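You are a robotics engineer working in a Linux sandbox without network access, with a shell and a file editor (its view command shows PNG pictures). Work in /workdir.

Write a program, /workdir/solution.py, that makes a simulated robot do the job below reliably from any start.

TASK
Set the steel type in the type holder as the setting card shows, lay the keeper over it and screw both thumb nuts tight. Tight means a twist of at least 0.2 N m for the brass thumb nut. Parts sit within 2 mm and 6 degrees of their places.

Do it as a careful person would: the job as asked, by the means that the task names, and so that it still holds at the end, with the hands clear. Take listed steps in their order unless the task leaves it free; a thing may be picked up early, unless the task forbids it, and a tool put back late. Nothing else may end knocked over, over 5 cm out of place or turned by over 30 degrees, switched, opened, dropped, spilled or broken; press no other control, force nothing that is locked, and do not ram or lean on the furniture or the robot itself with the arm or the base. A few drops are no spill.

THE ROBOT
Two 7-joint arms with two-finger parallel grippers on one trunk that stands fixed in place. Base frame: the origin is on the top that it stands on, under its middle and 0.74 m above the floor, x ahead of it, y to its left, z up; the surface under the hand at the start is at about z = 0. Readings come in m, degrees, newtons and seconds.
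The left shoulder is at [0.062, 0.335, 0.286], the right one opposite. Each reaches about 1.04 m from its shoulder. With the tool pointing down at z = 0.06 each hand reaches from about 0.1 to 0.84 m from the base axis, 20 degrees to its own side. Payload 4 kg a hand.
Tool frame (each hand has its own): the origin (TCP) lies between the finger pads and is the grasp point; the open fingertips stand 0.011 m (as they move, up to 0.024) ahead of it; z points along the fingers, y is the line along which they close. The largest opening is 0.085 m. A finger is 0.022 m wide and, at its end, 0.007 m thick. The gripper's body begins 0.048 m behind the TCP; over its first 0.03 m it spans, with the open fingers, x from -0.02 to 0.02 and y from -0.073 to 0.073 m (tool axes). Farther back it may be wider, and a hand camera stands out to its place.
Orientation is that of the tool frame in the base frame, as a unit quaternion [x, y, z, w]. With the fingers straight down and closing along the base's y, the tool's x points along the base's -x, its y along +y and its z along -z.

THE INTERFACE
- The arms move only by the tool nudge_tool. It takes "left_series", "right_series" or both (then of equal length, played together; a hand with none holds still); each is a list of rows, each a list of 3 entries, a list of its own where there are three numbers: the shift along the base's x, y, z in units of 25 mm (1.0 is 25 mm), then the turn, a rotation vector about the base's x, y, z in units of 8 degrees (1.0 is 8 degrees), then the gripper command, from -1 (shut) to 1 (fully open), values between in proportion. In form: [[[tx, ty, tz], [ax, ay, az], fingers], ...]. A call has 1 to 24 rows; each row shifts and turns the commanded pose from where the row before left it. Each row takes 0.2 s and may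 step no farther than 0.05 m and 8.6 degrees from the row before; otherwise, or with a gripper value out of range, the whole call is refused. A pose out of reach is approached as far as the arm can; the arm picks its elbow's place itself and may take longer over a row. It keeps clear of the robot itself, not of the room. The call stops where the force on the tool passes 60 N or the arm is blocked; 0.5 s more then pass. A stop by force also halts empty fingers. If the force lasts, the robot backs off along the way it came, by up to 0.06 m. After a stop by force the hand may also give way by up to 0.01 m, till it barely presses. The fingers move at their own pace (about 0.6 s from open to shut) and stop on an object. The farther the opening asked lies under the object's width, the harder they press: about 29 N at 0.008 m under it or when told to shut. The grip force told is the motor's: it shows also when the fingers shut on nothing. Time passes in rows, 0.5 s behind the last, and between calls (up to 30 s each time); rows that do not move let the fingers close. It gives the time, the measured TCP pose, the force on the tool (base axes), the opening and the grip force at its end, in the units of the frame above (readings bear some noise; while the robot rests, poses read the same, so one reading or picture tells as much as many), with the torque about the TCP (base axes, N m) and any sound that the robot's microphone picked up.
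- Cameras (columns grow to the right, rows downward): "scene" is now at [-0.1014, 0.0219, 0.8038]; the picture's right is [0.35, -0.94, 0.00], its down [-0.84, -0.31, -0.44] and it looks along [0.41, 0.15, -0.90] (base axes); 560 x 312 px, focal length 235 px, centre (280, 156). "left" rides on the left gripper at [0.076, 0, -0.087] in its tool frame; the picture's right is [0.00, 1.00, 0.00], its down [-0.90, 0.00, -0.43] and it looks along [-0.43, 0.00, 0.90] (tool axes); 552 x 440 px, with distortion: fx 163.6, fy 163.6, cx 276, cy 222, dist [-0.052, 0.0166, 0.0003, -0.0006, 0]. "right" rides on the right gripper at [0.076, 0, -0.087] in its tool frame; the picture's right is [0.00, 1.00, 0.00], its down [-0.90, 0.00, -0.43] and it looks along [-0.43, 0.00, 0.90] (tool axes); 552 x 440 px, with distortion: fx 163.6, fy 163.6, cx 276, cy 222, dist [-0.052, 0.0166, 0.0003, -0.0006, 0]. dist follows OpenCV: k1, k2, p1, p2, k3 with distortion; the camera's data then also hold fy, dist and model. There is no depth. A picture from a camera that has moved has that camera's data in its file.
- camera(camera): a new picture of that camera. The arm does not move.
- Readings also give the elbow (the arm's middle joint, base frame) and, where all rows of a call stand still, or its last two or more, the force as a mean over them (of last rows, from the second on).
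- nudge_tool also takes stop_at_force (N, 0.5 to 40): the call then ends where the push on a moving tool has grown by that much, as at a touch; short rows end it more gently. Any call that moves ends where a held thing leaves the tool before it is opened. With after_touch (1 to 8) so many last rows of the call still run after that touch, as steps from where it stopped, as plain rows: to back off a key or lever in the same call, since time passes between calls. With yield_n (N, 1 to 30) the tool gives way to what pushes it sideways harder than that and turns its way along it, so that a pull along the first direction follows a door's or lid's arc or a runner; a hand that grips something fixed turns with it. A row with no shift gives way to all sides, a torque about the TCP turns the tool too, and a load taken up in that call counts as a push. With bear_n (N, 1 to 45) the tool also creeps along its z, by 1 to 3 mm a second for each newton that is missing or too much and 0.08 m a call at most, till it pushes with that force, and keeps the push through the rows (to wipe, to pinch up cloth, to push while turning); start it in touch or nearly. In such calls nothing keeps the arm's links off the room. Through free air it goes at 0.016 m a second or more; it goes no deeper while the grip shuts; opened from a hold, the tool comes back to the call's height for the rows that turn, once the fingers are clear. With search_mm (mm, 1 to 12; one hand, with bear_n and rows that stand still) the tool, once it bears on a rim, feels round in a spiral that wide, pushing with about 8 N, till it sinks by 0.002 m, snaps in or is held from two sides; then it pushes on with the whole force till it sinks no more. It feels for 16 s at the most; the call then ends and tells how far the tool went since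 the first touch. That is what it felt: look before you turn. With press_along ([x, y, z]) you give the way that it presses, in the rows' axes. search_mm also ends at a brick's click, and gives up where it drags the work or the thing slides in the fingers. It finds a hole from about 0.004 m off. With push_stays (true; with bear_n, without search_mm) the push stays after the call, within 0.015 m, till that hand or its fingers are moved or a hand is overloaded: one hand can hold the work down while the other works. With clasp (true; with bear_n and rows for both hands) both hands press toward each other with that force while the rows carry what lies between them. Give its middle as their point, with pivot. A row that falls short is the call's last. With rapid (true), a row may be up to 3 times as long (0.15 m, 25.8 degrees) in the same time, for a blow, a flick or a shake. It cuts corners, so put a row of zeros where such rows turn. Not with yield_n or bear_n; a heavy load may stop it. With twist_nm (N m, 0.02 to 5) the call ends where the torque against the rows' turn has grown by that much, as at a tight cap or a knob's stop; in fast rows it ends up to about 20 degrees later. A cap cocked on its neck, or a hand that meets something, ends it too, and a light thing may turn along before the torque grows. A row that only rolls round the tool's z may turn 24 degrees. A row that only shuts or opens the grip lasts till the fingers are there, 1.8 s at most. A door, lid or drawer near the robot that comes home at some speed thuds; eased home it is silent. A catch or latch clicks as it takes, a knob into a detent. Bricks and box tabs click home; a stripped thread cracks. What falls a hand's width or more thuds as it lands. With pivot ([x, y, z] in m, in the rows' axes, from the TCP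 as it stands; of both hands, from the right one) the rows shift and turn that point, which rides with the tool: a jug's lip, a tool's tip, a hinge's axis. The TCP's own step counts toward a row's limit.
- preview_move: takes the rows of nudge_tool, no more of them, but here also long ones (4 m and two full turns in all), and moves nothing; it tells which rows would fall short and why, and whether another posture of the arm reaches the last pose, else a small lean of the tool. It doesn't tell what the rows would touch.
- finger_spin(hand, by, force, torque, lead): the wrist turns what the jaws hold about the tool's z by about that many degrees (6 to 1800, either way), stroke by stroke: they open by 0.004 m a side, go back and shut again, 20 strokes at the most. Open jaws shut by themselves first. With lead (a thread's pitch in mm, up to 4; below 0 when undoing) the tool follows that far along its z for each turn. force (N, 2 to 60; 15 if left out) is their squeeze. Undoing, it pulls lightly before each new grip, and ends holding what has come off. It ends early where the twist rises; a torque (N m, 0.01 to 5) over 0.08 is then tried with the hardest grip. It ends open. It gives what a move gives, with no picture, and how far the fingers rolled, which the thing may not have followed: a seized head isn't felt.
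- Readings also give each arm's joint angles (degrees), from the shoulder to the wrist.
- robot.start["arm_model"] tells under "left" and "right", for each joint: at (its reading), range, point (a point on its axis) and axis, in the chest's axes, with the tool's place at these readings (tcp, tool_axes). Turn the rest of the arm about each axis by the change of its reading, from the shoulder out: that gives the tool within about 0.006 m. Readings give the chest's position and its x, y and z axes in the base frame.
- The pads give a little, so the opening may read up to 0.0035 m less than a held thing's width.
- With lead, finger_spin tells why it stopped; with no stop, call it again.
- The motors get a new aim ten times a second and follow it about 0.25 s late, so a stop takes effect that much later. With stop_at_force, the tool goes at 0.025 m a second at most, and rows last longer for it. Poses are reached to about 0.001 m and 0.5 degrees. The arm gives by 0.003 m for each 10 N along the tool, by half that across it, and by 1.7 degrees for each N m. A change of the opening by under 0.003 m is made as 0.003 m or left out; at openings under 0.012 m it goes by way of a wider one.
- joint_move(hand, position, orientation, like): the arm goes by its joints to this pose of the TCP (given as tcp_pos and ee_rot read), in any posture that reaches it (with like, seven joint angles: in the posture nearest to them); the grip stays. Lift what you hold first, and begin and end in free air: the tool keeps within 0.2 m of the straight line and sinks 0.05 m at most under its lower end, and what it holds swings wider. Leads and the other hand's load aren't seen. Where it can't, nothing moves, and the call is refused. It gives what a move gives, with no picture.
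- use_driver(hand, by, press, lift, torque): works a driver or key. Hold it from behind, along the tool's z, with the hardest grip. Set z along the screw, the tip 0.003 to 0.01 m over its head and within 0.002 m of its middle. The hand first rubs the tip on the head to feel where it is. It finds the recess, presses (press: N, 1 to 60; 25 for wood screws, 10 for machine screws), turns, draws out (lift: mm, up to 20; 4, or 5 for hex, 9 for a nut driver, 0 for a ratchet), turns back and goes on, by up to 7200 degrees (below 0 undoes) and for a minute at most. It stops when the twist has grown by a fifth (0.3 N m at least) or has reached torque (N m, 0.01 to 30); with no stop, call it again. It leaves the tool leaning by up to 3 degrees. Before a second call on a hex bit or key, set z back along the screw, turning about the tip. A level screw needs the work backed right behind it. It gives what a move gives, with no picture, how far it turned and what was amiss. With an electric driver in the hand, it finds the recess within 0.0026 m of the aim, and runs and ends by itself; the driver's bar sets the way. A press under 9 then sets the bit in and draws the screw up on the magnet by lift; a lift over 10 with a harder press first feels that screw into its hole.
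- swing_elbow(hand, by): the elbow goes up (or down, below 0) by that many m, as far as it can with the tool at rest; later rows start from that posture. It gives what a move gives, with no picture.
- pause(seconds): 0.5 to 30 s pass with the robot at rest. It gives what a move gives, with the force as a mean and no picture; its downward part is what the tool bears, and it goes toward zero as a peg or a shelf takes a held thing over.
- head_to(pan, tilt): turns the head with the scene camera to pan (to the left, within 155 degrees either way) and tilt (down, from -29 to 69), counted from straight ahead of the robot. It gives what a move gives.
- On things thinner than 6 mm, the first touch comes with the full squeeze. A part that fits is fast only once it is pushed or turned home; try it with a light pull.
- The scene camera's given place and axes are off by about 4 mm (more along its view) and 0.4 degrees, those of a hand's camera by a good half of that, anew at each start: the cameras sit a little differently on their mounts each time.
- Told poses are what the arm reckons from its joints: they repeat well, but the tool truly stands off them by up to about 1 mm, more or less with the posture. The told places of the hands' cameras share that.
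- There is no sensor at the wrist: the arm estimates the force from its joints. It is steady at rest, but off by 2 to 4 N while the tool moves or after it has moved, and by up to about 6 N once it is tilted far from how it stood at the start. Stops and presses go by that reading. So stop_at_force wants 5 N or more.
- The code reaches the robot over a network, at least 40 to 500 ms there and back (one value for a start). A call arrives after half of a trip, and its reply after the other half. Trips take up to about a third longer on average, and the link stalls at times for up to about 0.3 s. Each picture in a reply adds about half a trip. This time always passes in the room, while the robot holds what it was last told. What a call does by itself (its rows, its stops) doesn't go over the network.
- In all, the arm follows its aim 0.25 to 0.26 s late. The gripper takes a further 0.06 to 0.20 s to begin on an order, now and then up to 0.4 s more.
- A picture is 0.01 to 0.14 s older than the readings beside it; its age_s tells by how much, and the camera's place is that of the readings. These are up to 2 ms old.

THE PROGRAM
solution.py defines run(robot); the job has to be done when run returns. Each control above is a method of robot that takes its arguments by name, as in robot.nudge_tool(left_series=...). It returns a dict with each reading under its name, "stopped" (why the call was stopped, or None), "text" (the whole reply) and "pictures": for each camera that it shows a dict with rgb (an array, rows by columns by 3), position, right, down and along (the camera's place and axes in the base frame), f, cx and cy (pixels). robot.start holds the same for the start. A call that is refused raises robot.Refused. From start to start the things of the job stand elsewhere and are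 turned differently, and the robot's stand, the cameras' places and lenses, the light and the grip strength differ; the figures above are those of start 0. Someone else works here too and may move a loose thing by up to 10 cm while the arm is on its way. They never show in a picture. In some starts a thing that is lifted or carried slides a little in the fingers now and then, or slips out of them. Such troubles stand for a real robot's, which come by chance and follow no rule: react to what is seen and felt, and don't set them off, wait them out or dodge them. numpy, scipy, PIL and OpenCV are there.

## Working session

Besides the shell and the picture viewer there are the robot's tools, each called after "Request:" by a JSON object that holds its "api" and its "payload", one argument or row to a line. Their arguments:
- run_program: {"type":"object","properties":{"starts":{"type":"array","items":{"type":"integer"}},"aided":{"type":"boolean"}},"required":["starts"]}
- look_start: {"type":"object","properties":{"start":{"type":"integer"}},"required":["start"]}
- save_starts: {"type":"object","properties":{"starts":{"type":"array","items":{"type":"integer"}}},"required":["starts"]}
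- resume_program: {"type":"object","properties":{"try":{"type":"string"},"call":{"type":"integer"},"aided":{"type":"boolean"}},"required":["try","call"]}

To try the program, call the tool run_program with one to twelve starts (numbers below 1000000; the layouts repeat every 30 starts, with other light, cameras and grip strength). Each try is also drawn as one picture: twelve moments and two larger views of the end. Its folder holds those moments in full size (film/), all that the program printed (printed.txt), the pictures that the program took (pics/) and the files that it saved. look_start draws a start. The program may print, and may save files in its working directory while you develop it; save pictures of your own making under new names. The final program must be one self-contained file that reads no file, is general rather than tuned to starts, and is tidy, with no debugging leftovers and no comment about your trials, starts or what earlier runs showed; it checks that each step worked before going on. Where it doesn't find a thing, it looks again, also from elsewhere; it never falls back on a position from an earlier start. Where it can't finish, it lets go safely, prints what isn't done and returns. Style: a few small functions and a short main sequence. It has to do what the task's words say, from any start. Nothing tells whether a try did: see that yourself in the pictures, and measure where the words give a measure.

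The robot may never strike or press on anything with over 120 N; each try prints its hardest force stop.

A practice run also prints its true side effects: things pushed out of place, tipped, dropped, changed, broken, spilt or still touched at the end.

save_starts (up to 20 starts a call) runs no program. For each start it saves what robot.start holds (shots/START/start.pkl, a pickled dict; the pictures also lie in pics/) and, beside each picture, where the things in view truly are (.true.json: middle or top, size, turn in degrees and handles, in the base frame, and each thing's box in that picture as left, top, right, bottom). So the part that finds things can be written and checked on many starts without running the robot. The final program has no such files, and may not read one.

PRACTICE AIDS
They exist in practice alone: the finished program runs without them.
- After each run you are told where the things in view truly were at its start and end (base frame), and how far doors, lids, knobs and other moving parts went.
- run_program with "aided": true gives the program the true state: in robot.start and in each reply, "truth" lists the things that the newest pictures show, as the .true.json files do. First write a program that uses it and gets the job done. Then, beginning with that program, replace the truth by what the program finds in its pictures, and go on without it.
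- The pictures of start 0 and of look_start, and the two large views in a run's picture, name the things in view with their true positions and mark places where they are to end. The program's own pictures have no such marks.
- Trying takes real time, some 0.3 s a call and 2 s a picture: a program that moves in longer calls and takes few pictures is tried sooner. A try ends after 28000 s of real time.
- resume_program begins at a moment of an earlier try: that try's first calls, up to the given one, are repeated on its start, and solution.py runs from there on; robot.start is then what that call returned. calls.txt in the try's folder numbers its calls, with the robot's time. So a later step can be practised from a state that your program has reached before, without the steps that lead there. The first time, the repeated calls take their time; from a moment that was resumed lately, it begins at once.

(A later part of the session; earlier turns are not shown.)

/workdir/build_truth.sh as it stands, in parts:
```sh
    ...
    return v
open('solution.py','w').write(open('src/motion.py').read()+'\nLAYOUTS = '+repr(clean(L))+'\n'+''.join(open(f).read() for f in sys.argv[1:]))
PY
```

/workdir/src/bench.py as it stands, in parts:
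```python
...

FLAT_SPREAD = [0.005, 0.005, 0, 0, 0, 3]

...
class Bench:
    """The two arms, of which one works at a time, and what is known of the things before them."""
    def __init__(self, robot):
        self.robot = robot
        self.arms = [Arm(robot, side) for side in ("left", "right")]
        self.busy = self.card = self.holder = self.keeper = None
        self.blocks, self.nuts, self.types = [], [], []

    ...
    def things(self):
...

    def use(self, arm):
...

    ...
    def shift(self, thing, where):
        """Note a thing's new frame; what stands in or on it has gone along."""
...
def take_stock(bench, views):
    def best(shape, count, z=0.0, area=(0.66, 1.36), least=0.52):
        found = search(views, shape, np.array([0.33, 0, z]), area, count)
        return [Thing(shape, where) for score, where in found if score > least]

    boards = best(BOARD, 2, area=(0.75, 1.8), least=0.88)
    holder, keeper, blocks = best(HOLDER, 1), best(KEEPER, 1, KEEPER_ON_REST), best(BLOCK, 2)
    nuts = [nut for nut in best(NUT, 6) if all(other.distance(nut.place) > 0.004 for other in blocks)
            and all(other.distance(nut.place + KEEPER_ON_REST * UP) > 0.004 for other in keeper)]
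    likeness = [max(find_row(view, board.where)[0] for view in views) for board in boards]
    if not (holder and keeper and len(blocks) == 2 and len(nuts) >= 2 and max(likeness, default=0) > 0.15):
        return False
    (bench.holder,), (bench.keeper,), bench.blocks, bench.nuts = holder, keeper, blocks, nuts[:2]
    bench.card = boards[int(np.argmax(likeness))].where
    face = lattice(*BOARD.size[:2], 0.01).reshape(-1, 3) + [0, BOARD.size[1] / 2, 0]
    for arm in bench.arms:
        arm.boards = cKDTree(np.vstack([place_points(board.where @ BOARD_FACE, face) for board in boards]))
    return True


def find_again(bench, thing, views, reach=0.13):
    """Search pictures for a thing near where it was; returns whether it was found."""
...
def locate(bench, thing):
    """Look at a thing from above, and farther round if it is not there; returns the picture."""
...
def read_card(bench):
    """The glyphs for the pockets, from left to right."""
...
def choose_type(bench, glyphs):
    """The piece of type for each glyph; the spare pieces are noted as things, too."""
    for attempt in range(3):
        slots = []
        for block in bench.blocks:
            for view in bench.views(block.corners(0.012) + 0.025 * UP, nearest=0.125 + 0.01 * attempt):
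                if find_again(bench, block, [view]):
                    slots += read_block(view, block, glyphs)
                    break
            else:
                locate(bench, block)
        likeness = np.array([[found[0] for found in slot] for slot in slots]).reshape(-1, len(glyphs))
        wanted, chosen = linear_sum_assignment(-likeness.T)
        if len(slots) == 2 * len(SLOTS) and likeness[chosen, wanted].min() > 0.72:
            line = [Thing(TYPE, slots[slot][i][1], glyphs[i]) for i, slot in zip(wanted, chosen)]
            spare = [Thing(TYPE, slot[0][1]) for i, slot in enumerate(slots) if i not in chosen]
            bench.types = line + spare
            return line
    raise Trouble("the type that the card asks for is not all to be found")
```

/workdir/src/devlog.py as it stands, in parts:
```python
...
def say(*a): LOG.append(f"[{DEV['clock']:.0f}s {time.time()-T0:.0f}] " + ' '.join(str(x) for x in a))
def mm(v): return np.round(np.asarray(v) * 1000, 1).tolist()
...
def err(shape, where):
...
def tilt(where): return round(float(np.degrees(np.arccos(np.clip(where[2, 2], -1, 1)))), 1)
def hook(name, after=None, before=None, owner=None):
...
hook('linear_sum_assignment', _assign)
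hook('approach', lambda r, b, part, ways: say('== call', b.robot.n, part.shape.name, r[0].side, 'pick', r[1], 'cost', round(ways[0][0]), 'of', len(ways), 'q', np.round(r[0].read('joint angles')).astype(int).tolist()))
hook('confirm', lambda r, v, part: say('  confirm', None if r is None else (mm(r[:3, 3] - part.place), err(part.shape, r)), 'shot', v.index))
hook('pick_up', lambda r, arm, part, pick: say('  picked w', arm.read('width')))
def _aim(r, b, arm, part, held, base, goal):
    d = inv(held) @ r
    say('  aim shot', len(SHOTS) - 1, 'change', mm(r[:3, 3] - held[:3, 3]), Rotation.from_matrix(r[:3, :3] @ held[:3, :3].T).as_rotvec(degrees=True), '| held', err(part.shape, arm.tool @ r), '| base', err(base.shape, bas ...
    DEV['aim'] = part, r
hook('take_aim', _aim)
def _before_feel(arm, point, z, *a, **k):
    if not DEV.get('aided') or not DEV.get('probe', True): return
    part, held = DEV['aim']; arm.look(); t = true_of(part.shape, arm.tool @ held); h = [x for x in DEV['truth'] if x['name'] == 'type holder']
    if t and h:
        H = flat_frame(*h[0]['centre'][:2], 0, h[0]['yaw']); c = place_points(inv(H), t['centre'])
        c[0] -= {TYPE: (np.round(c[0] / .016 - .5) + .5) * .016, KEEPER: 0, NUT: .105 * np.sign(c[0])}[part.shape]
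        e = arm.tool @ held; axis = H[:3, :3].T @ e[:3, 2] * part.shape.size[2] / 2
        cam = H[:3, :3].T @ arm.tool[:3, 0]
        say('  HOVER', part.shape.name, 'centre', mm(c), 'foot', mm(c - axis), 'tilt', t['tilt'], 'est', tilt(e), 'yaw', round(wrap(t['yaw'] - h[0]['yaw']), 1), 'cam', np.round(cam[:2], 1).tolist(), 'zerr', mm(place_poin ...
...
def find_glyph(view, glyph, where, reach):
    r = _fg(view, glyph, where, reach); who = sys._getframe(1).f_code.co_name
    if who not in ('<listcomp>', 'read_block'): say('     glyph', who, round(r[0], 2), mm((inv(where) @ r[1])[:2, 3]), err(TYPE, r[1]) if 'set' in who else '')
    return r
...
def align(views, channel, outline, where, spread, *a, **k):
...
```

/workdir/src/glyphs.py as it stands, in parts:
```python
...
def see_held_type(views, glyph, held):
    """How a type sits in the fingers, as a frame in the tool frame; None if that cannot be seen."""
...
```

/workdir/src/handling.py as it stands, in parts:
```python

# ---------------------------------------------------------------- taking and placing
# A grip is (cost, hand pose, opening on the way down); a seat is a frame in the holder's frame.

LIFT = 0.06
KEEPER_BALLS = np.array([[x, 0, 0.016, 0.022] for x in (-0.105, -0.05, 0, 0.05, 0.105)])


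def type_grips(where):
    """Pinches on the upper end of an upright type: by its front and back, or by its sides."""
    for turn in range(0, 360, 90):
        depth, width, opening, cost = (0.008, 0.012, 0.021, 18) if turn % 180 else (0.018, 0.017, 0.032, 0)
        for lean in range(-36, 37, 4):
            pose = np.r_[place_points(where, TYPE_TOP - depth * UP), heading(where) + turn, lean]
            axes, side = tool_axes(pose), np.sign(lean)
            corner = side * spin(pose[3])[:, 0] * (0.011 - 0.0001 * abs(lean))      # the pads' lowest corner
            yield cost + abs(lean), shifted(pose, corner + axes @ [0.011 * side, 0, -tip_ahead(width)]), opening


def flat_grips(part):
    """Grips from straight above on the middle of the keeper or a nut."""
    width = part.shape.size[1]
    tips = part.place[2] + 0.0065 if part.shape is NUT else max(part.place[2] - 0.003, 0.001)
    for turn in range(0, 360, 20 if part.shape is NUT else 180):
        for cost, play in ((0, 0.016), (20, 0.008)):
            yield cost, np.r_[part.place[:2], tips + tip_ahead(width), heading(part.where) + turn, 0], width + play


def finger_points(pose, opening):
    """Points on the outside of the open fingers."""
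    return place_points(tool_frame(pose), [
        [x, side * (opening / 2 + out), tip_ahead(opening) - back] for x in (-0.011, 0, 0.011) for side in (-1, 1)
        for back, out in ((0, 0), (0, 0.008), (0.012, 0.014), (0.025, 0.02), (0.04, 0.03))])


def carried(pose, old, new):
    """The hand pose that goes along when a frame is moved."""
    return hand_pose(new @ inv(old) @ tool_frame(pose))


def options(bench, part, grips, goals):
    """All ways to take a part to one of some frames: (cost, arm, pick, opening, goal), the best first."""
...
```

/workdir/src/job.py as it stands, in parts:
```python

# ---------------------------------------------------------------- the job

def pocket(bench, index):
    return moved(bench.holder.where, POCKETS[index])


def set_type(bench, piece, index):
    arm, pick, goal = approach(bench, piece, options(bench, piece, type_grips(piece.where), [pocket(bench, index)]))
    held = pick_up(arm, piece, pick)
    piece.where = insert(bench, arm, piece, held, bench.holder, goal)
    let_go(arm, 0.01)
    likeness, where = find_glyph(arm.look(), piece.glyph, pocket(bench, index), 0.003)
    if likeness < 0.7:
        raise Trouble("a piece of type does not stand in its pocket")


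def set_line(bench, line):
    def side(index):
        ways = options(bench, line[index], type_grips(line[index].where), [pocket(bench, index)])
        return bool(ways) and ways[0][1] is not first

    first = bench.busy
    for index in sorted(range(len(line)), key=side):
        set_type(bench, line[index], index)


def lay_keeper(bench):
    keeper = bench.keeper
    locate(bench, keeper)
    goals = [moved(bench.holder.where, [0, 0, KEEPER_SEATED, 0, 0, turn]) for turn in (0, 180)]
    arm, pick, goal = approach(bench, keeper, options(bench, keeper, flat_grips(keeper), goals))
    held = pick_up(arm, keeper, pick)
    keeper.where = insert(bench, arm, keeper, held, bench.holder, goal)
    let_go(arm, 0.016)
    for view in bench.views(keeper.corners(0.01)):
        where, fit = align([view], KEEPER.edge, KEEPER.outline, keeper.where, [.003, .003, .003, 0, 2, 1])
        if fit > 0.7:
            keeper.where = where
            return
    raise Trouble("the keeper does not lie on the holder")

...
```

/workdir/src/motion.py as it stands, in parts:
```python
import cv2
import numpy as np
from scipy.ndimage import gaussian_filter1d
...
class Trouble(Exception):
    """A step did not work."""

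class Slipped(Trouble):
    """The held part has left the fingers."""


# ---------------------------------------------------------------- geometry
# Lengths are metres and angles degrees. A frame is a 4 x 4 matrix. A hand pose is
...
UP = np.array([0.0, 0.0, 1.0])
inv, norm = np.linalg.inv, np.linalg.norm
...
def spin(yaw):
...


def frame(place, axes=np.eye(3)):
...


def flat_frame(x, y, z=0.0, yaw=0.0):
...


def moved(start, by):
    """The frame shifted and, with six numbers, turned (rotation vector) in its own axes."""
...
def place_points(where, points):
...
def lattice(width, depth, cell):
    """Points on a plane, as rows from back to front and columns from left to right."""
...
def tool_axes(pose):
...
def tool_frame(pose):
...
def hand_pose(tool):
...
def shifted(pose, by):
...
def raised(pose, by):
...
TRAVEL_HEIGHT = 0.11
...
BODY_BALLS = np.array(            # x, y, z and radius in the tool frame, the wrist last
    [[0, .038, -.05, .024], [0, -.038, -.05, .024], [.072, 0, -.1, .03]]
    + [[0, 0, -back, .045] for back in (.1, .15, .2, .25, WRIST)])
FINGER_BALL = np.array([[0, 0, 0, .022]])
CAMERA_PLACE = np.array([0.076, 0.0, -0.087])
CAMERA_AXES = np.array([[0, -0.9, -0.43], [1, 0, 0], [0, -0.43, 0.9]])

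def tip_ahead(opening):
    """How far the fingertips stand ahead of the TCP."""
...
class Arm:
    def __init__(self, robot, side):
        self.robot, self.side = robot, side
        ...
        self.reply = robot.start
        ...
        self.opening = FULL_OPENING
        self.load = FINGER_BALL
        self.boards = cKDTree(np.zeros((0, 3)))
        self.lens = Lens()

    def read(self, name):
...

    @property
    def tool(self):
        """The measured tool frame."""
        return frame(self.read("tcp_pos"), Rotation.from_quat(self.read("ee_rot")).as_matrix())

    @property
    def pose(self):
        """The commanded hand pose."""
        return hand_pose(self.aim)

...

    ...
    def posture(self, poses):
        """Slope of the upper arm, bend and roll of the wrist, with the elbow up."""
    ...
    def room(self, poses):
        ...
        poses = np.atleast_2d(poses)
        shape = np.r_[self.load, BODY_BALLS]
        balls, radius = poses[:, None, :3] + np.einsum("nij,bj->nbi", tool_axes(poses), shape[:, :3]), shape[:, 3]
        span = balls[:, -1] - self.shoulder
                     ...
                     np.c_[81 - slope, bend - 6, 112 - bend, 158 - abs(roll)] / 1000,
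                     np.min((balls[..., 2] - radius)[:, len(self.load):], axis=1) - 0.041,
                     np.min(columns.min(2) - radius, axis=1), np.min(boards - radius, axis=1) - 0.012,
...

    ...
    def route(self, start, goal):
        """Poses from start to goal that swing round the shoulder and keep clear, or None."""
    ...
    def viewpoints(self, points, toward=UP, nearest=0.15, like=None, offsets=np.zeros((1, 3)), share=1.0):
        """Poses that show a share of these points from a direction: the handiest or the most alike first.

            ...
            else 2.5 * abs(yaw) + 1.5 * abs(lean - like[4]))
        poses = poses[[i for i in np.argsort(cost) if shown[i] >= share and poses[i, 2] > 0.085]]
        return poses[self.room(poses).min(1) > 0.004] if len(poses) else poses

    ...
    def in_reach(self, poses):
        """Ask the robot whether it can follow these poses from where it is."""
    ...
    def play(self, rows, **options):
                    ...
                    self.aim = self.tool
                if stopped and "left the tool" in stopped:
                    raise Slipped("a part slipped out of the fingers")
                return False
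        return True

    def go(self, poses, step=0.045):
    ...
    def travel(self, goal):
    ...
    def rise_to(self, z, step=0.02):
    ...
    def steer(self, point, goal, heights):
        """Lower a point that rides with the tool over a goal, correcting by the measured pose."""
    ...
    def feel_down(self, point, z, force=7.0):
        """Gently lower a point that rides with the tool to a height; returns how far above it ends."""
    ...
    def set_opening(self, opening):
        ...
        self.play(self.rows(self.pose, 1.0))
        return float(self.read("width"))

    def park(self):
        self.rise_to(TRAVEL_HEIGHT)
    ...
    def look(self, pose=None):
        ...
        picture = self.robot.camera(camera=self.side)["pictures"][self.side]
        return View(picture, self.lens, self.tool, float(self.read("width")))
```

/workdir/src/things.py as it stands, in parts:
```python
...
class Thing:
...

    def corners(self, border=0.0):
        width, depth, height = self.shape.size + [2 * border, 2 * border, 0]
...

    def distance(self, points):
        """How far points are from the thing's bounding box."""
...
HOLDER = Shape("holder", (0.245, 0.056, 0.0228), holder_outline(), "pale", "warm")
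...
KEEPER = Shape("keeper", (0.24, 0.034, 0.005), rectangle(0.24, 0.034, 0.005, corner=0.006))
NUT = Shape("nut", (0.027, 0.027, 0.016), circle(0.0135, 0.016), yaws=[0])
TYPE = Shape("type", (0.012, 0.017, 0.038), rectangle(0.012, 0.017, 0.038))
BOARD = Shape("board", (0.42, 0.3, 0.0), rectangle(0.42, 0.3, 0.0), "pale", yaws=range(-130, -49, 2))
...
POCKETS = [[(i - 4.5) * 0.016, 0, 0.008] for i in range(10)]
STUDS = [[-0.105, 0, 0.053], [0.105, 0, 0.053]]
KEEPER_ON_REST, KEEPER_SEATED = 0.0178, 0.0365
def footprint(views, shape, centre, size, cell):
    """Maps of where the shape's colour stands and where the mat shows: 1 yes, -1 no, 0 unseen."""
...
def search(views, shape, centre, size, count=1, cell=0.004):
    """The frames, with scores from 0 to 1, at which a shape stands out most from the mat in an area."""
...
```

View /workdir/runs/014_start2/film.png

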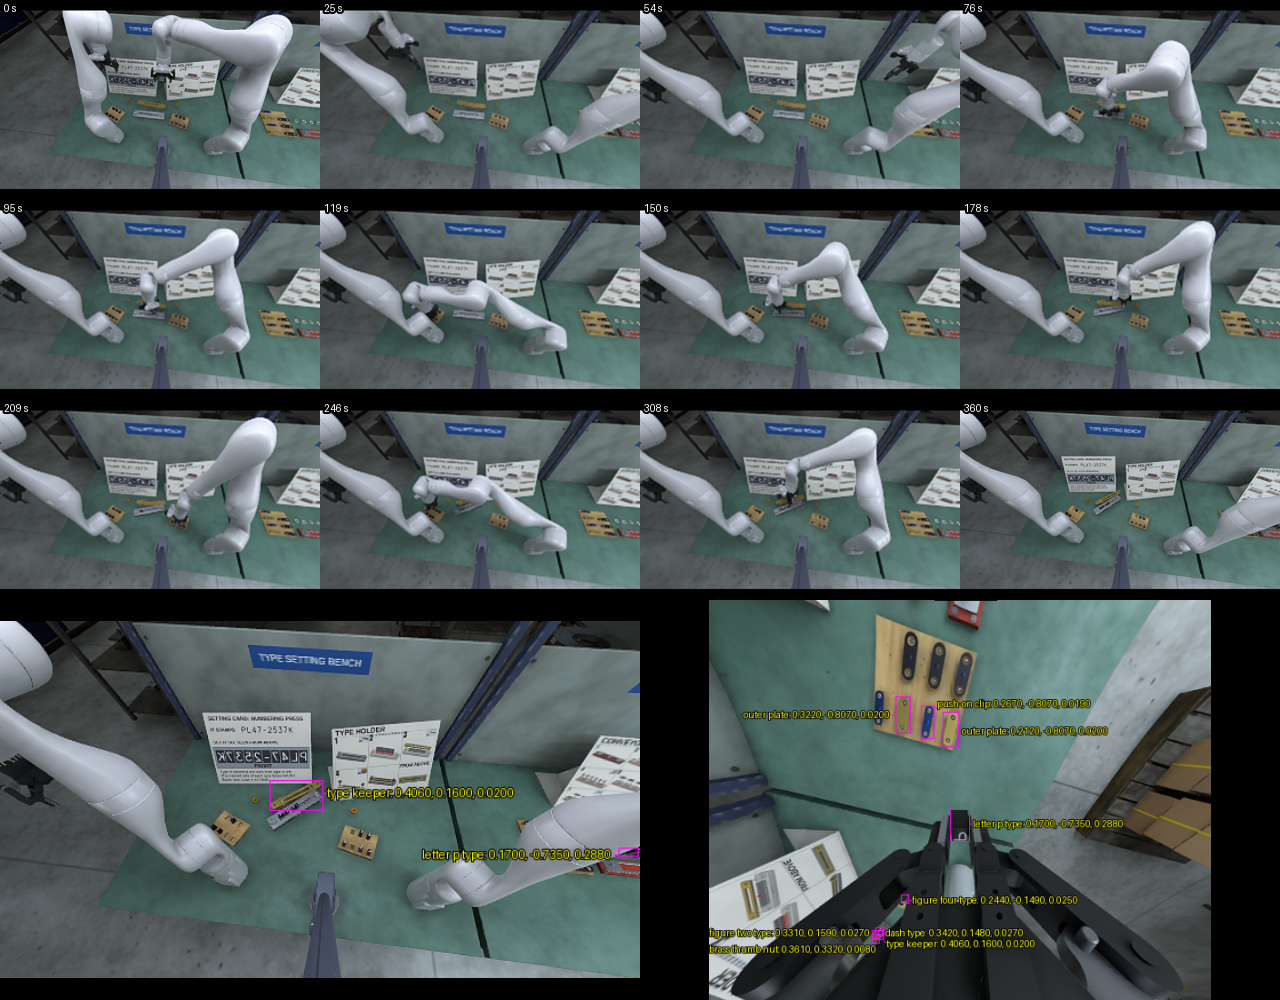

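```bash
cd /workdir && python3 - <<'E'
p='src/motion.py'; s=open(p).read()
s=s.replace("import cv2\n","from collections import namedtuple\n\nimport cv2\n",1)
s=s.replace('''        poses = poses[[i for i in np.argsort(cost) if shown[i] >= share and poses[i, 2] > 0.085]]
''','''        lowest = TRAVEL_HEIGHT if self.part else 0.085
        poses = poses[[i for i in np.argsort(cost) if shown[i] >= share and poses[i, 2] > lowest]]
''')
s=s.replace('''        self.load = FINGER_BALL
        self.boards''','''        self.part = self.held = None      # the thing in the fingers, and its frame in the tool frame
        self.boards''')
s=s.replace('''FINGER_BALL = np.array([[0, 0, 0, .022]])
''','''FINGER_BALL = np.array([[0, 0, 0, .022]])
KEEPER_BALLS = np.array([[x, 0, .016, .022] for x in (-.105, -.05, 0, .05, .105)])
''')
s=s.replace('''        shape = np.r_[self.load, BODY_BALLS]
''','''        shape = np.r_[KEEPER_BALLS if self.part and self.part.shape is KEEPER else FINGER_BALL, BODY_BALLS]
''')
s=s.replace("[:, len(self.load):]","[:, -len(BODY_BALLS):]")
s=s.replace('''                if stopped and "left the tool" in stopped:
                    raise Slipped("a part slipped out of the fingers")
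                return False''','''                if stopped and "left the tool" in stopped:
                    raise Trouble("a part slipped out of the fingers")
                return False''')
s=s.replace('''class Slipped(Trouble):
    """The held part has left the fingers."""


''','')
s=s.replace('''    @property
    def pose(self):''','''    @property
    def width(self):
        return float(self.read("width"))

    @property
    def pose(self):''')
s=s.replace('''        return float(self.read("width"))

    def park''','''        return self.width

    def park''')
s=s.replace('self.tool, float(self.read("width")))','self.tool, self.width)')
open(p,'w').write(s)

p='src/bench.py'; s=open(p).read()
s=s.replace('''self.busy = self.card = self.holder = self.keeper = None''','''self.busy = self.card = self.holder = self.keeper = self.clutter = None''')
s=s.replace('''    face = lattice(*BOARD.size[:2], 0.01)''','''    mat = cv2.medianBlur(footprint(views, NUT, MIDDLE, AREA, 0.005)[1].astype(np.float32), 3)
    bench.clutter = cKDTree(lattice(*AREA, 0.005)[mat < 0.2] + MIDDLE)
    face = lattice(*BOARD.size[:2], 0.01)''')
s=s.replace('''z=0.0, area=(0.66, 1.36), least=0.52):
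        found = search(views, shape, np.array([0.33, 0, z]), area, count)''','''z=0.0, area=AREA, least=0.52):
        found = search(views, shape, MIDDLE + z * UP, area, count)''')
s=s.replace('''FLAT_SPREAD = [''','''MIDDLE, AREA = np.array([0.33, 0.0, 0.0]), (0.66, 1.36)      # the part of the bench within the arms' reach
FLAT_SPREAD = [''')
s=s.replace('''            line = [Thing(TYPE, slots[slot][i][1], glyphs[i]) for i, slot in zip(wanted, chosen)]
            spare = [Thing(TYPE, slot[0][1]) for i, slot in enumerate(slots) if i not in chosen]
''','''            line = [Thing(TYPE, slots[slot][i][1], glyphs[i]) for i, slot in zip(wanted, chosen)]
            spare = [Thing(TYPE, max(slot, key=lambda found: found[0])[1]) for i, slot in enumerate(slots) if i not in chosen]
''')
open(p,'w').write(s)

open('src/handling.py','w').write('''

# ---------------------------------------------------------------- taking and placing

Way = namedtuple("Way", "cost arm pick width opening goal")
LIFT = 0.06

# Pinches: turn of the hand on the part, depth of the fingertips under its top, its width there, play, cost.
PINCHES = {
    TYPE: [(turn, 0.008, 0.012, 0.009, 18) if turn % 180 else (turn, 0.018, 0.017, 0.015, 0) for turn in range(0, 360, 90)],
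    KEEPER: [(turn, 0.008, 0.034, play, cost) for turn in (0, 180) for play, cost in ((0.016, 0), (0.008, 20))],
    NUT: [(turn, 0.0095, 0.027, play, cost) for turn in range(0, 360, 20) for play, cost in ((0.016, 0), (0.008, 20))]}
SEAT_LEANS = {TYPE: range(-36, 37, 4), KEEPER: [0], NUT: [0]}
# Heights of a part's underside: where it meets its seat, under which it has entered, to which it is lowered.
ENTRY = {TYPE: (0.0228, 0.0195, 0.017), KEEPER: (0.053, 0.04, 0.034), NUT: (0.053, 0.0517, 0.044)}
SPIN_STROKE = [-45, -90, -135, -175]


def finger_points(pose, opening):
    """Points on the outside of the fingers."""
    return place_points(tool_frame(pose), [
        [x, side * (opening / 2 + out), tip_ahead(opening) - back] for x in (-0.011, 0, 0.011) for side in (-1, 1)
        for back, out in ((0, 0), (0, 0.008), (0.012, 0.014), (0.025, 0.02), (0.04, 0.03))])


def grips(part, leans):
    """The hand poses that pinch a part, with these leans against its axis: (cost, pose, width, opening)."""
    floor = 0.001 + (max(0.0, part.lowest) if part.shape is TYPE else 0.0)
    for turn, depth, width, play, cost in PINCHES[part.shape]:
        for lean in leans:
            pose, side = np.r_[0, 0, part.shape.size[2] - (depth if part.upright else 0.018), turn, lean], np.sign(lean)
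            corner = side * spin(turn)[:, 0] * (0.011 - 0.0001 * abs(lean))      # the pads' foremost corner
            tool = part.where @ tool_frame(shifted(pose, corner + tool_axes(pose) @ [0.011 * side, 0, -tip_ahead(width)]))
            if abs(tool[2, 1]) < 0.25 and tool[2, 2] < -0.5:
                pose = hand_pose(tool)
                pose[2] += max(0.0, floor - finger_points(pose, width)[:, 2].min())
                yield cost + abs(lean), pose, width, width + play


def carried(pose, old, new):
    """The hand pose that goes along when a frame is moved."""
    return hand_pose(new @ inv(old) @ tool_frame(pose))


def options(bench, part, goals, leans):
    """All ways to take a part to one of some frames, the best first."""
    others = [other for other in bench.things if other is not part]
    ways = []
    for cost, pick, width, opening in grips(part, leans):
        gap = min(other.distance(finger_points(pick, opening)).min() for other in others)
        if gap > 0:
            ways += [Way(cost + 5000 * max(0, 0.006 - gap), None, pick, width, opening, goal) for goal in goals]
    if not ways:
        return []
    stations = np.array([[way.pick, carried(way.pick, part.where, way.goal)] for way in ways])
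    strokes = SPIN_STROKE if part.shape is NUT and goals[0][2, 3] > 0 else []
    poses = np.hstack([stations, raised(stations, LIFT)] + [stations[:, 1:] + [0, 0, 0, turn, 0] for turn in strokes])
    found = []
    for arm in bench.arms:
        rolls = abs(arm.posture(poses.reshape(-1, 5))[2]).reshape(len(ways), -1).max(1)
        found += [way._replace(arm=arm, cost=way.cost + 1500 * max(0, 0.012 - margin) + 0.15 * max(0, roll - 90))
                  for way, margin, roll in zip(ways, arm.margin(poses), rolls) if margin > 0]
    return sorted(found, key=lambda way: way.cost)


def approach(bench, part, ways):
    """Bring a hand over a part by the first way that the arm can follow to its end; None if there is none."""
    for way in ways[:15]:
        arm, place = way.arm, carried(way.pick, part.where, way.goal)
        bench.use(arm)
        arm.rise_to(TRAVEL_HEIGHT)
        there, on = arm.route(arm.pose, over(way.pick)), arm.route(over(way.pick), over(place))
        if there is not None and on is not None and arm.in_reach(
                np.vstack([there[::3], there[-1], way.pick, there[-1], on[::3], on[-1], place])):
            arm.opening = way.opening
            arm.go(there)
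            return way
    return None


def over(pose):
    return raised(pose, max(LIFT, TRAVEL_HEIGHT - pose[2]))


def confirm(view, part):
    """A part's frame as a close picture shows it; None if it is not there."""
    if part.shape is TYPE:
        likeness, where = find_glyph(view, part.glyph, part.where, 0.005)
        return where if likeness > 0.7 else None
    where, fit = align([view], part.shape.edge, part.shape.outline, part.where, FLAT_SPREAD)
    return where if fit > 0.6 else None


def pick_up(part, way):
    """Take the part under the hand and lift it."""
    arm = way.arm
    arm.go(raised(way.pick, 0.035), 0.0125)
    where = confirm(arm.look(), part) if part.upright else part.where
    if where is None:
        raise Trouble(f"the {part.shape.name} is no longer where it was")
    pick, part.where = carried(way.pick, part.where, where), where
    arm.go(raised(pick, 0.03), 0.008)
    arm.steer(np.zeros(3), pick[:3], [0.02, 0.008, 0.0])
    held = inv(arm.tool) @ part.where
    if abs(arm.set_opening(0.0) - way.width) > 0.004:
        arm.set_opening(way.opening)
        raise Trouble(f"the fingers did not close on the {part.shape.name}")
    arm.part, arm.held = part, held
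    arm.go(over(arm.pose), 0.02)


def see_held(views, part, held):
    """How a part sits in the fingers, as a frame in the tool frame; None if that cannot be seen."""
    if part.shape is TYPE:
        return see_held_type(views, part.glyph, held)
    spread = [0.001, 0.001, 0.002, 1, 3, 1] if part.shape is KEEPER else [0.001, 0.001, 0.001, 0, 0, 0]
    held, fit = align(views, part.shape.edge, part.shape.outline, held, spread, 8.0, held=True)
    return held if fit > 0.55 else None


def take_aim(bench, arm, base, seat):
    """Measure the held part and what it is to go on in the same two pictures."""
    middles = arm.viewpoints(base.corners(0.006), UP, 0.13, hand_pose(base.where @ seat @ inv(arm.held)),
                             np.linspace(-0.108, 0.108, 7)[:, None] * base.where[:3, 0], share=0.5)
    pairs = [[shifted(middle, side * tool_axes(middle)[:, 1]) for side in (-0.04, 0.04)] for middle in middles[:200]]
    for pair in [pair for pair in pairs if arm.margin(pair) > 0 ][:12:3]:
        if arm.route(arm.pose, pair[0]) is None:
            continue
        views = [arm.look(side) for side in pair]
        if arm.width < 0.006:
            raise Trouble("a part slipped out of the fingers")
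        where, fit = align(views, base.shape.edge, base.shape.outline, base.where, [.003, .003, .001, 0, 0, 1], 3.0)
        held = see_held(views, arm.part, arm.held)
        if fit <= 0.7:
            find_again(bench, base, views)
        elif held is not None:
            bench.shift(base, where)
            arm.held = held
            return
    raise Trouble(f"the {arm.part.shape.name} in the hand and the {base.shape.name} cannot be made out")


def hover(arm, goal):
    """Bring the held part to just above a frame."""
    arm.travel(raised(hand_pose(goal @ inv(arm.held)), 0.045))
    arm.steer(arm.held[:3, 3], goal[:3, 3], [0.027, 0.012, 0.003])


def insert(bench, arm, base, goal):
    """Lower the held part onto its seat on the base till it has entered."""
    seat = inv(base.where) @ goal
    mouth, entered, end = ENTRY[arm.part.shape]
    for nudge in ([0, 0], [0, 0], [1, 0], [-1, 0], [0, 1], [0, -1]):
        take_aim(bench, arm, base, seat)
        goal = moved(base.where, np.r_[nudge, 0] * 0.0013) @ seat
        hover(arm, moved(goal, (mouth - goal[2, 3]) * UP))
        if end + arm.feel_down(arm.held[:3, 3], end) < entered:
            arm.part.where = base.where @ seat
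            return
        arm.go(raised(arm.pose, 0.045), 0.01)
    raise Trouble(f"the {arm.part.shape.name} does not go onto its seat")


def let_go(arm):
    arm.set_opening(arm.width + 0.011)
    arm.part = None
    arm.go(raised(arm.pose, 0.045), 0.015)


def free_spots(bench, part):
    """Frames in which a part can stand on the bare mat, the nearest to the holder first."""
    places = sorted(lattice(0.5, 0.9, 0.04).reshape(-1, 3) + MIDDLE, key=lambda place: norm(place - bench.holder.place))
    spots = []
    for spot in (flat_frame(*place, yaw) for place in places for yaw in range(0, 360, 45)):
        rim = place_points(spot, part.shape.outline[::3, :3] * [1, 1, 0])
        if bench.clutter.query(rim)[0].min() > 0.035 and all(
                other.distance(rim).min() > 0.04 for other in bench.things if other is not part):
            spots.append(spot)
    return spots[:400]


def put_down(arm, spots):
    """Stand the held part on the first of these frames that the arm can reach."""
    arm.rise_to(TRAVEL_HEIGHT)
    for spot in spots:
        place = hand_pose(spot @ inv(arm.held))
        if arm.margin([place, over(place)]) > 0 and arm.route(arm.pose, over(place)) is not None:
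            arm.travel(over(place))
            hover(arm, moved(spot, 0.005 * UP))
            arm.feel_down(arm.held[:3, 3], -0.006, 5.0)
            arm.part.where = spot
            return let_go(arm)
    raise Trouble(f"there is no free spot for the {arm.part.shape.name}")


def fetch(bench, part, goals, base):
    """Take a part and lower it onto one of some frames on the base; returns the arm that still holds it.

    A part that cannot go there from where it lies is first stood on a free spot.
    """
    for _ in range(3):
        way = approach(bench, part, options(bench, part, goals, SEAT_LEANS[part.shape]) if part.upright else [])
        if way:
            pick_up(part, way)
            insert(bench, way.arm, base, way.goal)
            return way.arm
        spots = [spot for spot in free_spots(bench, part)[::5]
                 if options(bench, Thing(part.shape, spot), goals[::3], [0])]
        way = approach(bench, part, options(bench, part, spots, range(-64, 65, 8)))
        if not way:
            break
        pick_up(part, way)
        put_down(way.arm, [way.goal] + spots)
    raise Trouble(f"no hand can take the {part.shape.name} to its place")


def clear_hand(bench):
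    """After a mishap, put down what is still held and lift the hand clear."""
    arm = bench.busy
    arm.reply = bench.robot.pause(seconds=1.0)
    if arm.part and arm.width > 0.006:
        put_down(arm, free_spots(bench, arm.part))
    elif arm.part:
        arm.part.where, arm.part = arm.tool @ arm.held, None
    arm.rise_to(TRAVEL_HEIGHT)
''')

p='src/things.py'; s=open(p).read()
s=s.replace('''    def corners(self, border=0.0):''','''    @property
    def upright(self):
        return self.where[2, 2] > 0.99

    @property
    def lowest(self):
        return place_points(self.where, self.shape.size * UP / 2)[2] - abs(self.where[2, :3]) @ self.shape.size / 2

    def corners(self, border=0.0):''')
open(p,'w').write(s)

open('src/job.py','w').write('''

# ---------------------------------------------------------------- the job

TWIST = 0.35
THREAD_PITCH = 1.25      # mm
NUT_SEATED = KEEPER_SEATED + KEEPER.size[2]


def persist(bench, step, part, *where):
    """Do a step with a part; after a mishap clear the hand, look for the part and try again."""
    for tries_left in range(3, -1, -1):
        try:
            return step(bench, part, *where)
        except Trouble:
            if not tries_left:
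                raise
        clear_hand(bench)
        locate(bench, bench.holder)
        look_for(bench, part)


def pocket(bench, index):
    return moved(bench.holder.where, POCKETS[index])


def stands_in_pocket(bench, view, piece, index):
    return find_glyph(view, piece.glyph, pocket(bench, index), 0.003)[0] > 0.7


def set_type(bench, piece, index):
    if norm(piece.place - pocket(bench, index)[:3, 3]) < 0.004 and piece.upright:
        return
    arm = fetch(bench, piece, [pocket(bench, index)], bench.holder)
    let_go(arm)
    if not stands_in_pocket(bench, arm.look(), piece, index):
        raise Trouble("a piece of type does not stand in its pocket")


def set_line(bench):
    """Set the type that the card shows, first all that the working arm can take, and check the line."""
    def needs_other_arm(index):
        ways = options(bench, line[index], [pocket(bench, index)], SEAT_LEANS[TYPE])
        return not ways or ways[0].arm is not bench.busy

    line = choose_type(bench, read_card(bench))
    missing = range(len(line))
    for _ in range(3):
        for index in sorted(missing, key=needs_other_arm):
            persist(bench, set_type, line[index], index)
        view = locate(bench, bench.holder)
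        missing = [index for index, piece in enumerate(line) if not stands_in_pocket(bench, view, piece, index)]
        if not missing:
            return
        for index in missing:
            look_for(bench, line[index])
    raise Trouble("the line of type does not match the card")


def seats_on_holder(bench, place, turns):
    return [moved(bench.holder.where, [*place, 0, 0, turn]) for turn in turns]


def is_seated(bench, part, place):
    """Whether pictures from two sides show a part lying level at a place on the holder."""
    views = list(bench.views(np.r_[bench.holder.corners(0.01), part.corners()], count=2))
    holder = align(views, HOLDER.edge, HOLDER.outline, bench.holder.where, FLAT_SPREAD)[0]
    spread = [0.003, 0.003, 0.004] + ([0, 2, 1] if part.shape is KEEPER else [0, 0, 0])
    part.where, fit = align(views, part.shape.edge, part.shape.outline, part.where, spread)
    bench.holder.where = holder
    miss = place_points(inv(holder), part.place) - place
    return fit > 0.6 and norm(miss[:2]) < 0.003 and abs(miss[2]) < 0.003 and part.where[2, 2] > np.cos(np.radians(1.5))


def place_keeper(bench, keeper):
    let_go(fetch(bench, keeper, seats_on_holder(bench, KEEPER_SEATED * UP, (0, 180)), bench.holder))
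    if not is_seated(bench, keeper, KEEPER_SEATED * UP):
        raise Trouble("the keeper does not lie flat over the type")


def lay_keeper(bench):
    locate(bench, bench.keeper)
    persist(bench, place_keeper, bench.keeper)


def tighten(bench, arm):
    """Spin the nut in the fingers down its stud; returns whether it came tight on the keeper."""
    for _ in range(8):
        arm.reply = bench.robot.finger_spin(hand=arm.side, by=1800, force=15, torque=TWIST, lead=THREAD_PITCH)
        arm.aim, arm.opening = arm.tool, arm.width
        height = place_points(arm.tool, arm.held[:3, 3])[2]
        if "rose to the torque" in arm.reply["text"] or height < NUT_SEATED - 0.008:
            break
    return "rose to the torque" in arm.reply["text"] and abs(height - NUT_SEATED) < 0.004


def screw_nut(bench, nut, stud):
    arm = fetch(bench, nut, seats_on_holder(bench, stud, range(0, 360, 20)), bench.keeper)
    tight = tighten(bench, arm)
    let_go(arm)
    nut.where = moved(bench.holder.where, [*stud[:2], NUT_SEATED])
    if not (tight and is_seated(bench, nut, [*stud[:2], NUT_SEATED])):
        raise Trouble("a thumb nut is not tight on the keeper")


def screw_nuts(bench):
    def cost(nuts):
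        ways = [options(bench, nut, seats_on_holder(bench, stud, range(0, 360, 20)), [0]) for nut, stud in zip(nuts, STUDS)]
        return sum(found[0].cost if found else 1000 for found in ways)

    for nut, stud in zip(min(bench.nuts, bench.nuts[::-1], key=cost), STUDS):
        locate(bench, nut)
        persist(bench, screw_nut, nut, stud)


def withdraw(bench):
    try:
        clear_hand(bench)
        bench.busy.park()
    except Trouble as trouble:
        print(f"The hand could not be withdrawn: {trouble}.")


def run(robot):
    bench = Bench(robot)
    steps = [(survey, "finding the parts"), (set_line, "setting the type"),
             (lay_keeper, "laying the keeper"), (screw_nuts, "screwing the thumb nuts tight")]
    try:
        while steps:
            steps[0][0](bench)
            steps.pop(0)
    except (Trouble, robot.Refused) as trouble:
        print(f"Stopped: {trouble}. Not done: {', '.join(name for _, name in steps)}.")
    withdraw(bench)
''')
open('src/rescue.py','w').write('''

def look_for(bench, part):
    if part.shape is TYPE:
        for block in bench.blocks:
            if block.distance(part.place) <= 0:
                locate(bench, block)
    else:
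        locate(bench, part)
''')
p='src/devlog.py'; s=open(p).read()
s=s.replace("""say('== call', b.robot.n, part.shape.name, r[0].side, 'pick', r[1], 'cost', round(ways[0][0]), 'of', len(ways), 'q', np.round(r[0].read('joint angles')).astype(int).tolist()))""",
"""say('== call', b.robot.n, part.shape.name, r and (r.arm.side, 'pick', r.pick, 'goal', mm(r.goal[:3, 3]), 'cost', round(r.cost), 'of', len(ways), 'q', np.round(r.arm.read('joint angles')).astype(int).tolist())))""")
s=s.replace("lambda r, arm, part, pick: say('  picked w', arm.read('width'))","lambda r, part, way: say('  picked w', way.arm.width)")
a=s.index("def _aim("); b=s.index("def _before_feel")
s=s[:a]+'''def _pre_aim(b, arm, base, seat): DEV['held'] = arm.held
def _aim(_, b, arm, base, seat):
    held, r, part = DEV['held'], arm.held, arm.part
    say('  aim shot', len(SHOTS) - 1, 'change', mm(r[:3, 3] - held[:3, 3]), Rotation.from_matrix(r[:3, :3] @ held[:3, :3].T).as_rotvec(degrees=True), '| held', err(part.shape, arm.tool @ r), '| base', err(base.shape, base.where), 'z', mm(base.place[2]))
hook('take_aim', _aim, _pre_aim)
hook('is_seated', lambda r, b, part, place: say('  seated', r, mm(place_points(inv(b.holder.where), part.place) - place), tilt(part.where), err(part.shape, part.where), err(HOLDER, b.holder.where)))
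hook('tighten', lambda r, b, arm: say('  tighten', r, mm(place_points(arm.tool, arm.held[:3, 3])[2])))
'''+s[b:]
s=s.replace("part, held = DEV['aim']; arm.look()","part, held = arm.part, arm.held; arm.look()")
s=s.replace("if 'set' in who else ''","if 'stands' in who else ''")
open(p,'w').write(s)
E
./build.sh devlog.py
```

```text
1300 solution.py
```

Request:
{"api": "run_program", "payload": {
  "starts": [0,2,22,3,26],
  "aided": true
}}

```text
start 0: the program ran to its end; ended at 1199 s after 665 calls; force stops 0; side effects: none; picture: runs/015_start0/film.png
truly, at the start (base frame, m): figure seven type middle [0.204, 0.548, 0.025], turned -74.0 degrees; dash type middle [0.221, 0.487, 0.025], turned -74.0 degrees; letter k type middle [0.23, 0.456, 0.025], turned -74.0 degrees; figure two type middle [0.266, 0.55, 0.025], turned -74.0 degrees; letter p type middle [0.284, 0.488, 0.025], turned -74.0 degrees; figure three type middle [0.185, -0.018, 0.025], turned -110.0 degrees; figure five type middle [0.174, -0.048, 0.025], turned -110.0 degrees; letter l type middle [0.163, -0.078, 0.025], turned -110.0 degrees; figure seven type middle [0.247, -0.023, 0.025], turned -110.0 degrees; figure four type middle [0.225, -0.083, 0.025], turned -110.0 degrees; type keeper middle [0.347, 0.233, 0.02], turned -76.0 degrees; brass thumb nut middle [0.304, 0.391, 0.008], turned -78.0 degrees; brass thumb nut middle [0.345, 0.034, 0.008], turned -97.0 degrees; setting card middle [0.552, 0.366, 0.133], turned -80.0 degrees; figure one type middle [0.275, 0.519, 0.025], turned -74.0 degrees; type holder leaflet middle [0.578, -0.09, 0.133], turned -89.0 degrees
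truly, at the end (base frame, m): figure seven type middle [0.244, 0.286, 0.027], turned -90.0 degrees; figure two type middle [0.245, 0.238, 0.027], turned -90.0 degrees; letter p type middle [0.245, 0.158, 0.027], turned -90.0 degrees; type keeper middle [0.245, 0.231, 0.039], turned -90.0 degrees; brass thumb nut middle [0.304, 0.391, 0.008], turned -78.0 degrees; brass thumb nut middle [0.244, 0.336, 0.049], turned 82.0 degrees; outer plate middle [0.212, -0.707, 0.02], turned -90.0 degrees; inner plate middle [0.212, -0.813, 0.02], turned -90.0 degrees; push-on clip middle [0.267, -0.707, 0.019], turned -90.0 degrees; inner plate middle [0.267, -0.813, 0.02], turned -90.0 degrees; plate board middle [0.295, -0.76, 0.011], turned -90.0 degrees; outer plate middle [0.322, -0.707, 0.02], turned -90.0 degrees; inner plate middle [0.322, -0.813, 0.02], turned -90.0 degrees; push-on clip middle [0.377, -0.707, 0.019], turned -90.0 degrees; figure one type middle [0.274, 0.519, 0.025], turned -74.0 degrees; nylon roller middle [0.325, -0.915, 0.008], turned -90.0 degrees
Stopped: the nut is not to be found. Not done: screwing the thumb nuts tight.

start 2: the program ran to its end; ended at 1181 s after 587 calls; force stops 0; side effects: none; picture: runs/015_start2/film.png
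truly, at the start (base frame, m): figure seven type middle [0.215, 0.46, 0.025], turned -113.0 degrees; dash type middle [0.19, 0.401, 0.025], turned -113.0 degrees; letter k type middle [0.178, 0.371, 0.025], turned -113.0 degrees; figure two type middle [0.264, 0.422, 0.025], turned -113.0 degrees; letter p type middle [0.239, 0.363, 0.025], turned -113.0 degrees; figure three type middle [0.198, -0.088, 0.025], turned -104.0 degrees; figure five type middle [0.19, -0.119, 0.025], turned -104.0 degrees; letter l type middle [0.182, -0.15, 0.025], turned -104.0 degrees; figure seven type middle [0.26, -0.087, 0.025], turned -104.0 degrees; figure four type middle [0.244, -0.149, 0.025], turned -104.0 degrees; type keeper middle [0.341, 0.125, 0.02], turned -95.0 degrees; brass thumb nut middle [0.361, 0.332, 0.008], turned -70.0 degrees; brass thumb nut middle [0.359, -0.089, 0.008], turned -86.0 degrees; setting card middle [0.523, 0.308, 0.133], turned -90.0 degrees; keeper rest middle [0.341, 0.125, 0.009], turned -95.0 degrees; figure one type middle [0.251, 0.392, 0.025], turned -113.0 degrees
truly, at the end (base frame, m): figure seven type middle [0.245, 0.106, 0.027], turned -90.0 degrees; dash type middle [0.245, 0.122, 0.027], turned -90.0 degrees; letter k type middle [0.246, 0.202, 0.027], turned -91.0 degrees; figure two type middle [0.245, 0.138, 0.027], turned -89.0 degrees; letter p type middle [0.245, 0.058, 0.027], turned -90.0 degrees; figure three type middle [0.246, 0.17, 0.027], turned -91.0 degrees; figure five type middle [0.245, 0.154, 0.027], turned -90.0 degrees; letter l type middle [0.245, 0.074, 0.027], turned -91.0 degrees; figure seven type middle [0.246, 0.186, 0.027], turned -90.0 degrees; figure four type middle [0.245, 0.09, 0.027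], turned -90.0 degrees; type keeper middle [0.245, 0.13, 0.039], turned -90.0 degrees; brass thumb nut middle [0.245, 0.024, 0.049], turned 31.0 degrees; brass thumb nut middle [0.246, 0.236, 0.049], turned 72.0 degrees; outer plate middle [0.212, -0.807, 0.02], turned -90.0 degrees; push-on clip middle [0.267, -0.807, 0.019], turned -90.0 degrees; outer plate middle [0.322, -0.807, 0.02], turned -90.0 degrees

start 22: the program ran to its end; ended at 487 s after 355 calls; force stops 0; side effects: none; picture: runs/015_start22/film.png
truly, at the start (base frame, m): figure seven type middle [0.141, 0.078, 0.025], turned -60.0 degrees; dash type middle [0.173, 0.022, 0.025], turned -60.0 degrees; letter k type middle [0.189, -0.005, 0.025], turned -60.0 degrees; figure two type middle [0.201, 0.094, 0.025], turned -60.0 degrees; letter p type middle [0.233, 0.039, 0.025], turned -60.0 degrees; figure three type middle [0.218, -0.445, 0.025], turned -56.0 degrees; figure five type middle [0.236, -0.472, 0.025], turned -56.0 degrees; letter l type middle [0.253, -0.498, 0.025], turned -56.0 degrees; figure seven type middle [0.258, -0.398, 0.025], turned -56.0 degrees; figure four type middle [0.294, -0.452, 0.025], turned -56.0 degrees; type keeper middle [0.379, -0.172, 0.02], turned -108.0 degrees; brass thumb nut middle [0.38, 0.035, 0.008], turned -108.0 degrees; brass thumb nut middle [0.413, -0.348, 0.008], turned -107.0 degrees; setting card middle [0.588, -0.014, 0.133], turned -94.0 degrees; type holder leaflet middle [0.565, -0.497, 0.133], turned -93.0 degrees; figure one type middle [0.217, 0.066, 0.025], turned -60.0 degrees
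truly, at the end (base frame, m): letter k type middle [0.245, -0.098, 0.027], turned -90.0 degrees; figure two type middle [0.201, 0.094, 0.025], turned -60.0 degrees; letter p type middle [0.233, 0.039, 0.025], turned -60.0 degrees; figure three type middle [0.296, -0.184, 0.006], turned 101.0 degrees; figure five type middle [0.245, -0.146, 0.027], turned -90.0 degrees; letter l type middle [0.253, -0.498, 0.025], turned -56.0 degrees; figure seven type middle [0.245, -0.114, 0.027], turned -90.0 degrees; figure four type middle [0.294, -0.452, 0.025], turned -56.0 degrees; type keeper middle [0.379, -0.172, 0.02], turned -108.0 degrees; brass thumb nut middle [0.38, 0.035, 0.008], turned -108.0 degrees; brass thumb nut middle [0.413, -0.348, 0.008], turned -107.0 degrees; type block middle [0.251, -0.442, 0.008], turned -56.0 degrees; letter f type middle [0.276, -0.425, 0.025], turned -56.0 degrees
Stopped: the type is no longer where it was. Not done: setting the type, laying the keeper, screwing the thumb nuts tight.

start 3: the program ran to its end; ended at 11 s after 5 calls; force stops 0; side effects: none; picture: runs/015_start3/film.png
truly, at the start (base frame, m): figure seven type middle [0.116, 0.115, 0.025], turned -86.0 degrees; figure two type middle [0.177, 0.103, 0.025], turned -86.0 degrees; letter p type middle [0.181, 0.039, 0.025], turned -86.0 degrees; figure three type middle [0.193, -0.494, 0.025], turned -88.0 degrees; figure seven type middle [0.252, -0.476, 0.025], turned -88.0 degrees; figure four type middle [0.254, -0.54, 0.025], turned -88.0 degrees; type keeper middle [0.279, -0.194, 0.02], turned -79.0 degrees; brass thumb nut middle [0.284, -0.019, 0.008], turned -111.0 degrees; brass thumb nut middle [0.321, -0.351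, 0.008], turned -121.0 degrees; type holder leaflet middle [0.49, -0.573, 0.133], turned -98.0 degrees; setting card middle [0.508, -0.058, 0.133], turned -101.0 degrees; letter f type middle [0.253, -0.508, 0.025], turned -88.0 degrees; keeper rest middle [0.279, -0.194, 0.009], turned -79.0 degrees; type block middle [0.223, -0.509, 0.008], turned -88.0 degrees; type holder middle [0.195, -0.22, 0.027], turned -90.0 degrees; letter r type middle [0.192, -0.462, 0.025], turned -88.0 degrees
truly, at the end (base frame, m): figure seven type middle [0.116, 0.115, 0.025], turned -86.0 degrees; figure two type middle [0.177, 0.103, 0.025], turned -86.0 degrees; letter p type middle [0.181, 0.039, 0.025], turned -86.0 degrees; figure three type middle [0.193, -0.494, 0.025], turned -88.0 degrees; figure five type middle [0.194, -0.526, 0.025], turned -88.0 degrees; letter l type middle [0.195, -0.558, 0.025], turned -88.0 degrees; figure seven type middle [0.252, -0.476, 0.025], turned -88.0 degrees; figure four type middle [0.254, -0.54, 0.025], turned -88.0 degrees; type keeper middle [0.279, -0.194, 0.02], turned -79.0 degrees; brass thumb nut middle [0.284, -0.019, 0.008], turned -111.0 degrees; brass thumb nut middle [0.321, -0.351, 0.008], turned -121.0 degrees; type holder leaflet middle [0.49, -0.573, 0.133], turned -98.0 degrees; letter f type middle [0.253, -0.508, 0.025], turned -88.0 degrees; type block middle [0.223, -0.509, 0.008], turned -88.0 degrees; letter r type middle [0.192, -0.462, 0.025], turned -88.0 degrees
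Stopped: the left arm was stopped: stopped in row 6 (left hand): the arm was blocked (hand on something outside); the commanded pose is now the measured one. Not done: finding the parts, setting the type, laying the keeper, screwing the thumb nuts tight.
Traceback (most recent call last):
  File "solution.py", line 1296, in run
    try: _run(Proxy(robot))
         ~~~~^^^^^^^^^^^^^^
  File "solution.py", line 1202, in run
    withdraw(bench)
    ~~~~~~~~^^^^^^^
  File "solution.py", line 1186, in withdraw
    clear_hand(bench)
    ~~~~~~~~~~^^^^^^^
  File "solution.py", line 1054, in clear_hand
    arm.reply = bench.robot.pause(seconds=1.0)
    ^^^^^^^^^
AttributeError: 'NoneType' object has no attribute 'reply' and no __dict__ for setting new attributes

start 26: the program ran to its end; ended at 114 s after 46 calls; force stops 0; side effects: none; picture: runs/015_start26/film.png
truly, at the start (base frame, m): figure seven type middle [0.154, 0.431, 0.025], turned -77.0 degrees; dash type middle [0.168, 0.369, 0.025], turned -77.0 degrees; letter k type middle [0.175, 0.337, 0.025], turned -77.0 degrees; figure two type middle [0.216, 0.429, 0.025], turned -77.0 degrees; letter p type middle [0.23, 0.367, 0.025], turned -77.0 degrees; figure seven type middle [0.184, -0.06, 0.025], turned -62.0 degrees; figure four type middle [0.215, -0.116, 0.025], turned -62.0 degrees; type keeper middle [0.262, 0.176, 0.02], turned -90.0 degrees; brass thumb nut middle [0.302, 0.347, 0.008], turned -98.0 degrees; brass thumb nut middle [0.35, -0.066, 0.008], turned -63.0 degrees; setting card middle [0.496, 0.373, 0.133], turned -75.0 degrees; figure one type middle [0.223, 0.398, 0.025], turned -77.0 degrees; keeper rest middle [0.262, 0.176, 0.009], turned -90.0 degrees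; type holder middle [0.195, 0.13, 0.027], turned -90.0 degrees; type block middle [0.194, 0.391, 0.008], turned -77.0 degrees; letter e type middle [0.161, 0.4, 0.025], turned -77.0 degrees
truly, at the end (base frame, m): figure seven type middle [0.154, 0.431, 0.025], turned -77.0 degrees; dash type middle [0.168, 0.369, 0.025], turned -77.0 degrees; letter k type middle [0.175, 0.337, 0.025], turned -77.0 degrees; figure two type middle [0.216, 0.429, 0.025], turned -77.0 degrees; letter p type middle [0.23, 0.367, 0.025], turned -77.0 degrees; figure three type middle [0.139, -0.103, 0.025], turned -62.0 degrees; figure five type middle [0.154, -0.131, 0.025], turned -62.0 degrees; letter l type middle [0.17, -0.159, 0.025], turned -62.0 degrees; figure seven type middle [0.184, -0.06, 0.025], turned -62.0 degrees; figure four type middle [0.215, -0.116, 0.025], turned -62.0 degrees; type keeper middle [0.262, 0.176, 0.02], turned -90.0 degrees; brass thumb nut middle [0.302, 0.347, 0.008], turned -98.0 degrees; brass thumb nut middle [0.35, -0.066, 0.008], turned -63.0 degrees; outer plate middle [0.162, -0.807, 0.02], turned -90.0 degrees; push-on clip middle [0.217, -0.807, 0.019], turned -90.0 degrees; outer plate middle [0.272, -0.807, 0.02], turned -90.0 degrees
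Stopped: the right arm was stopped: None. Not done: setting the type, laying the keeper, screwing the thumb nuts tight.
```

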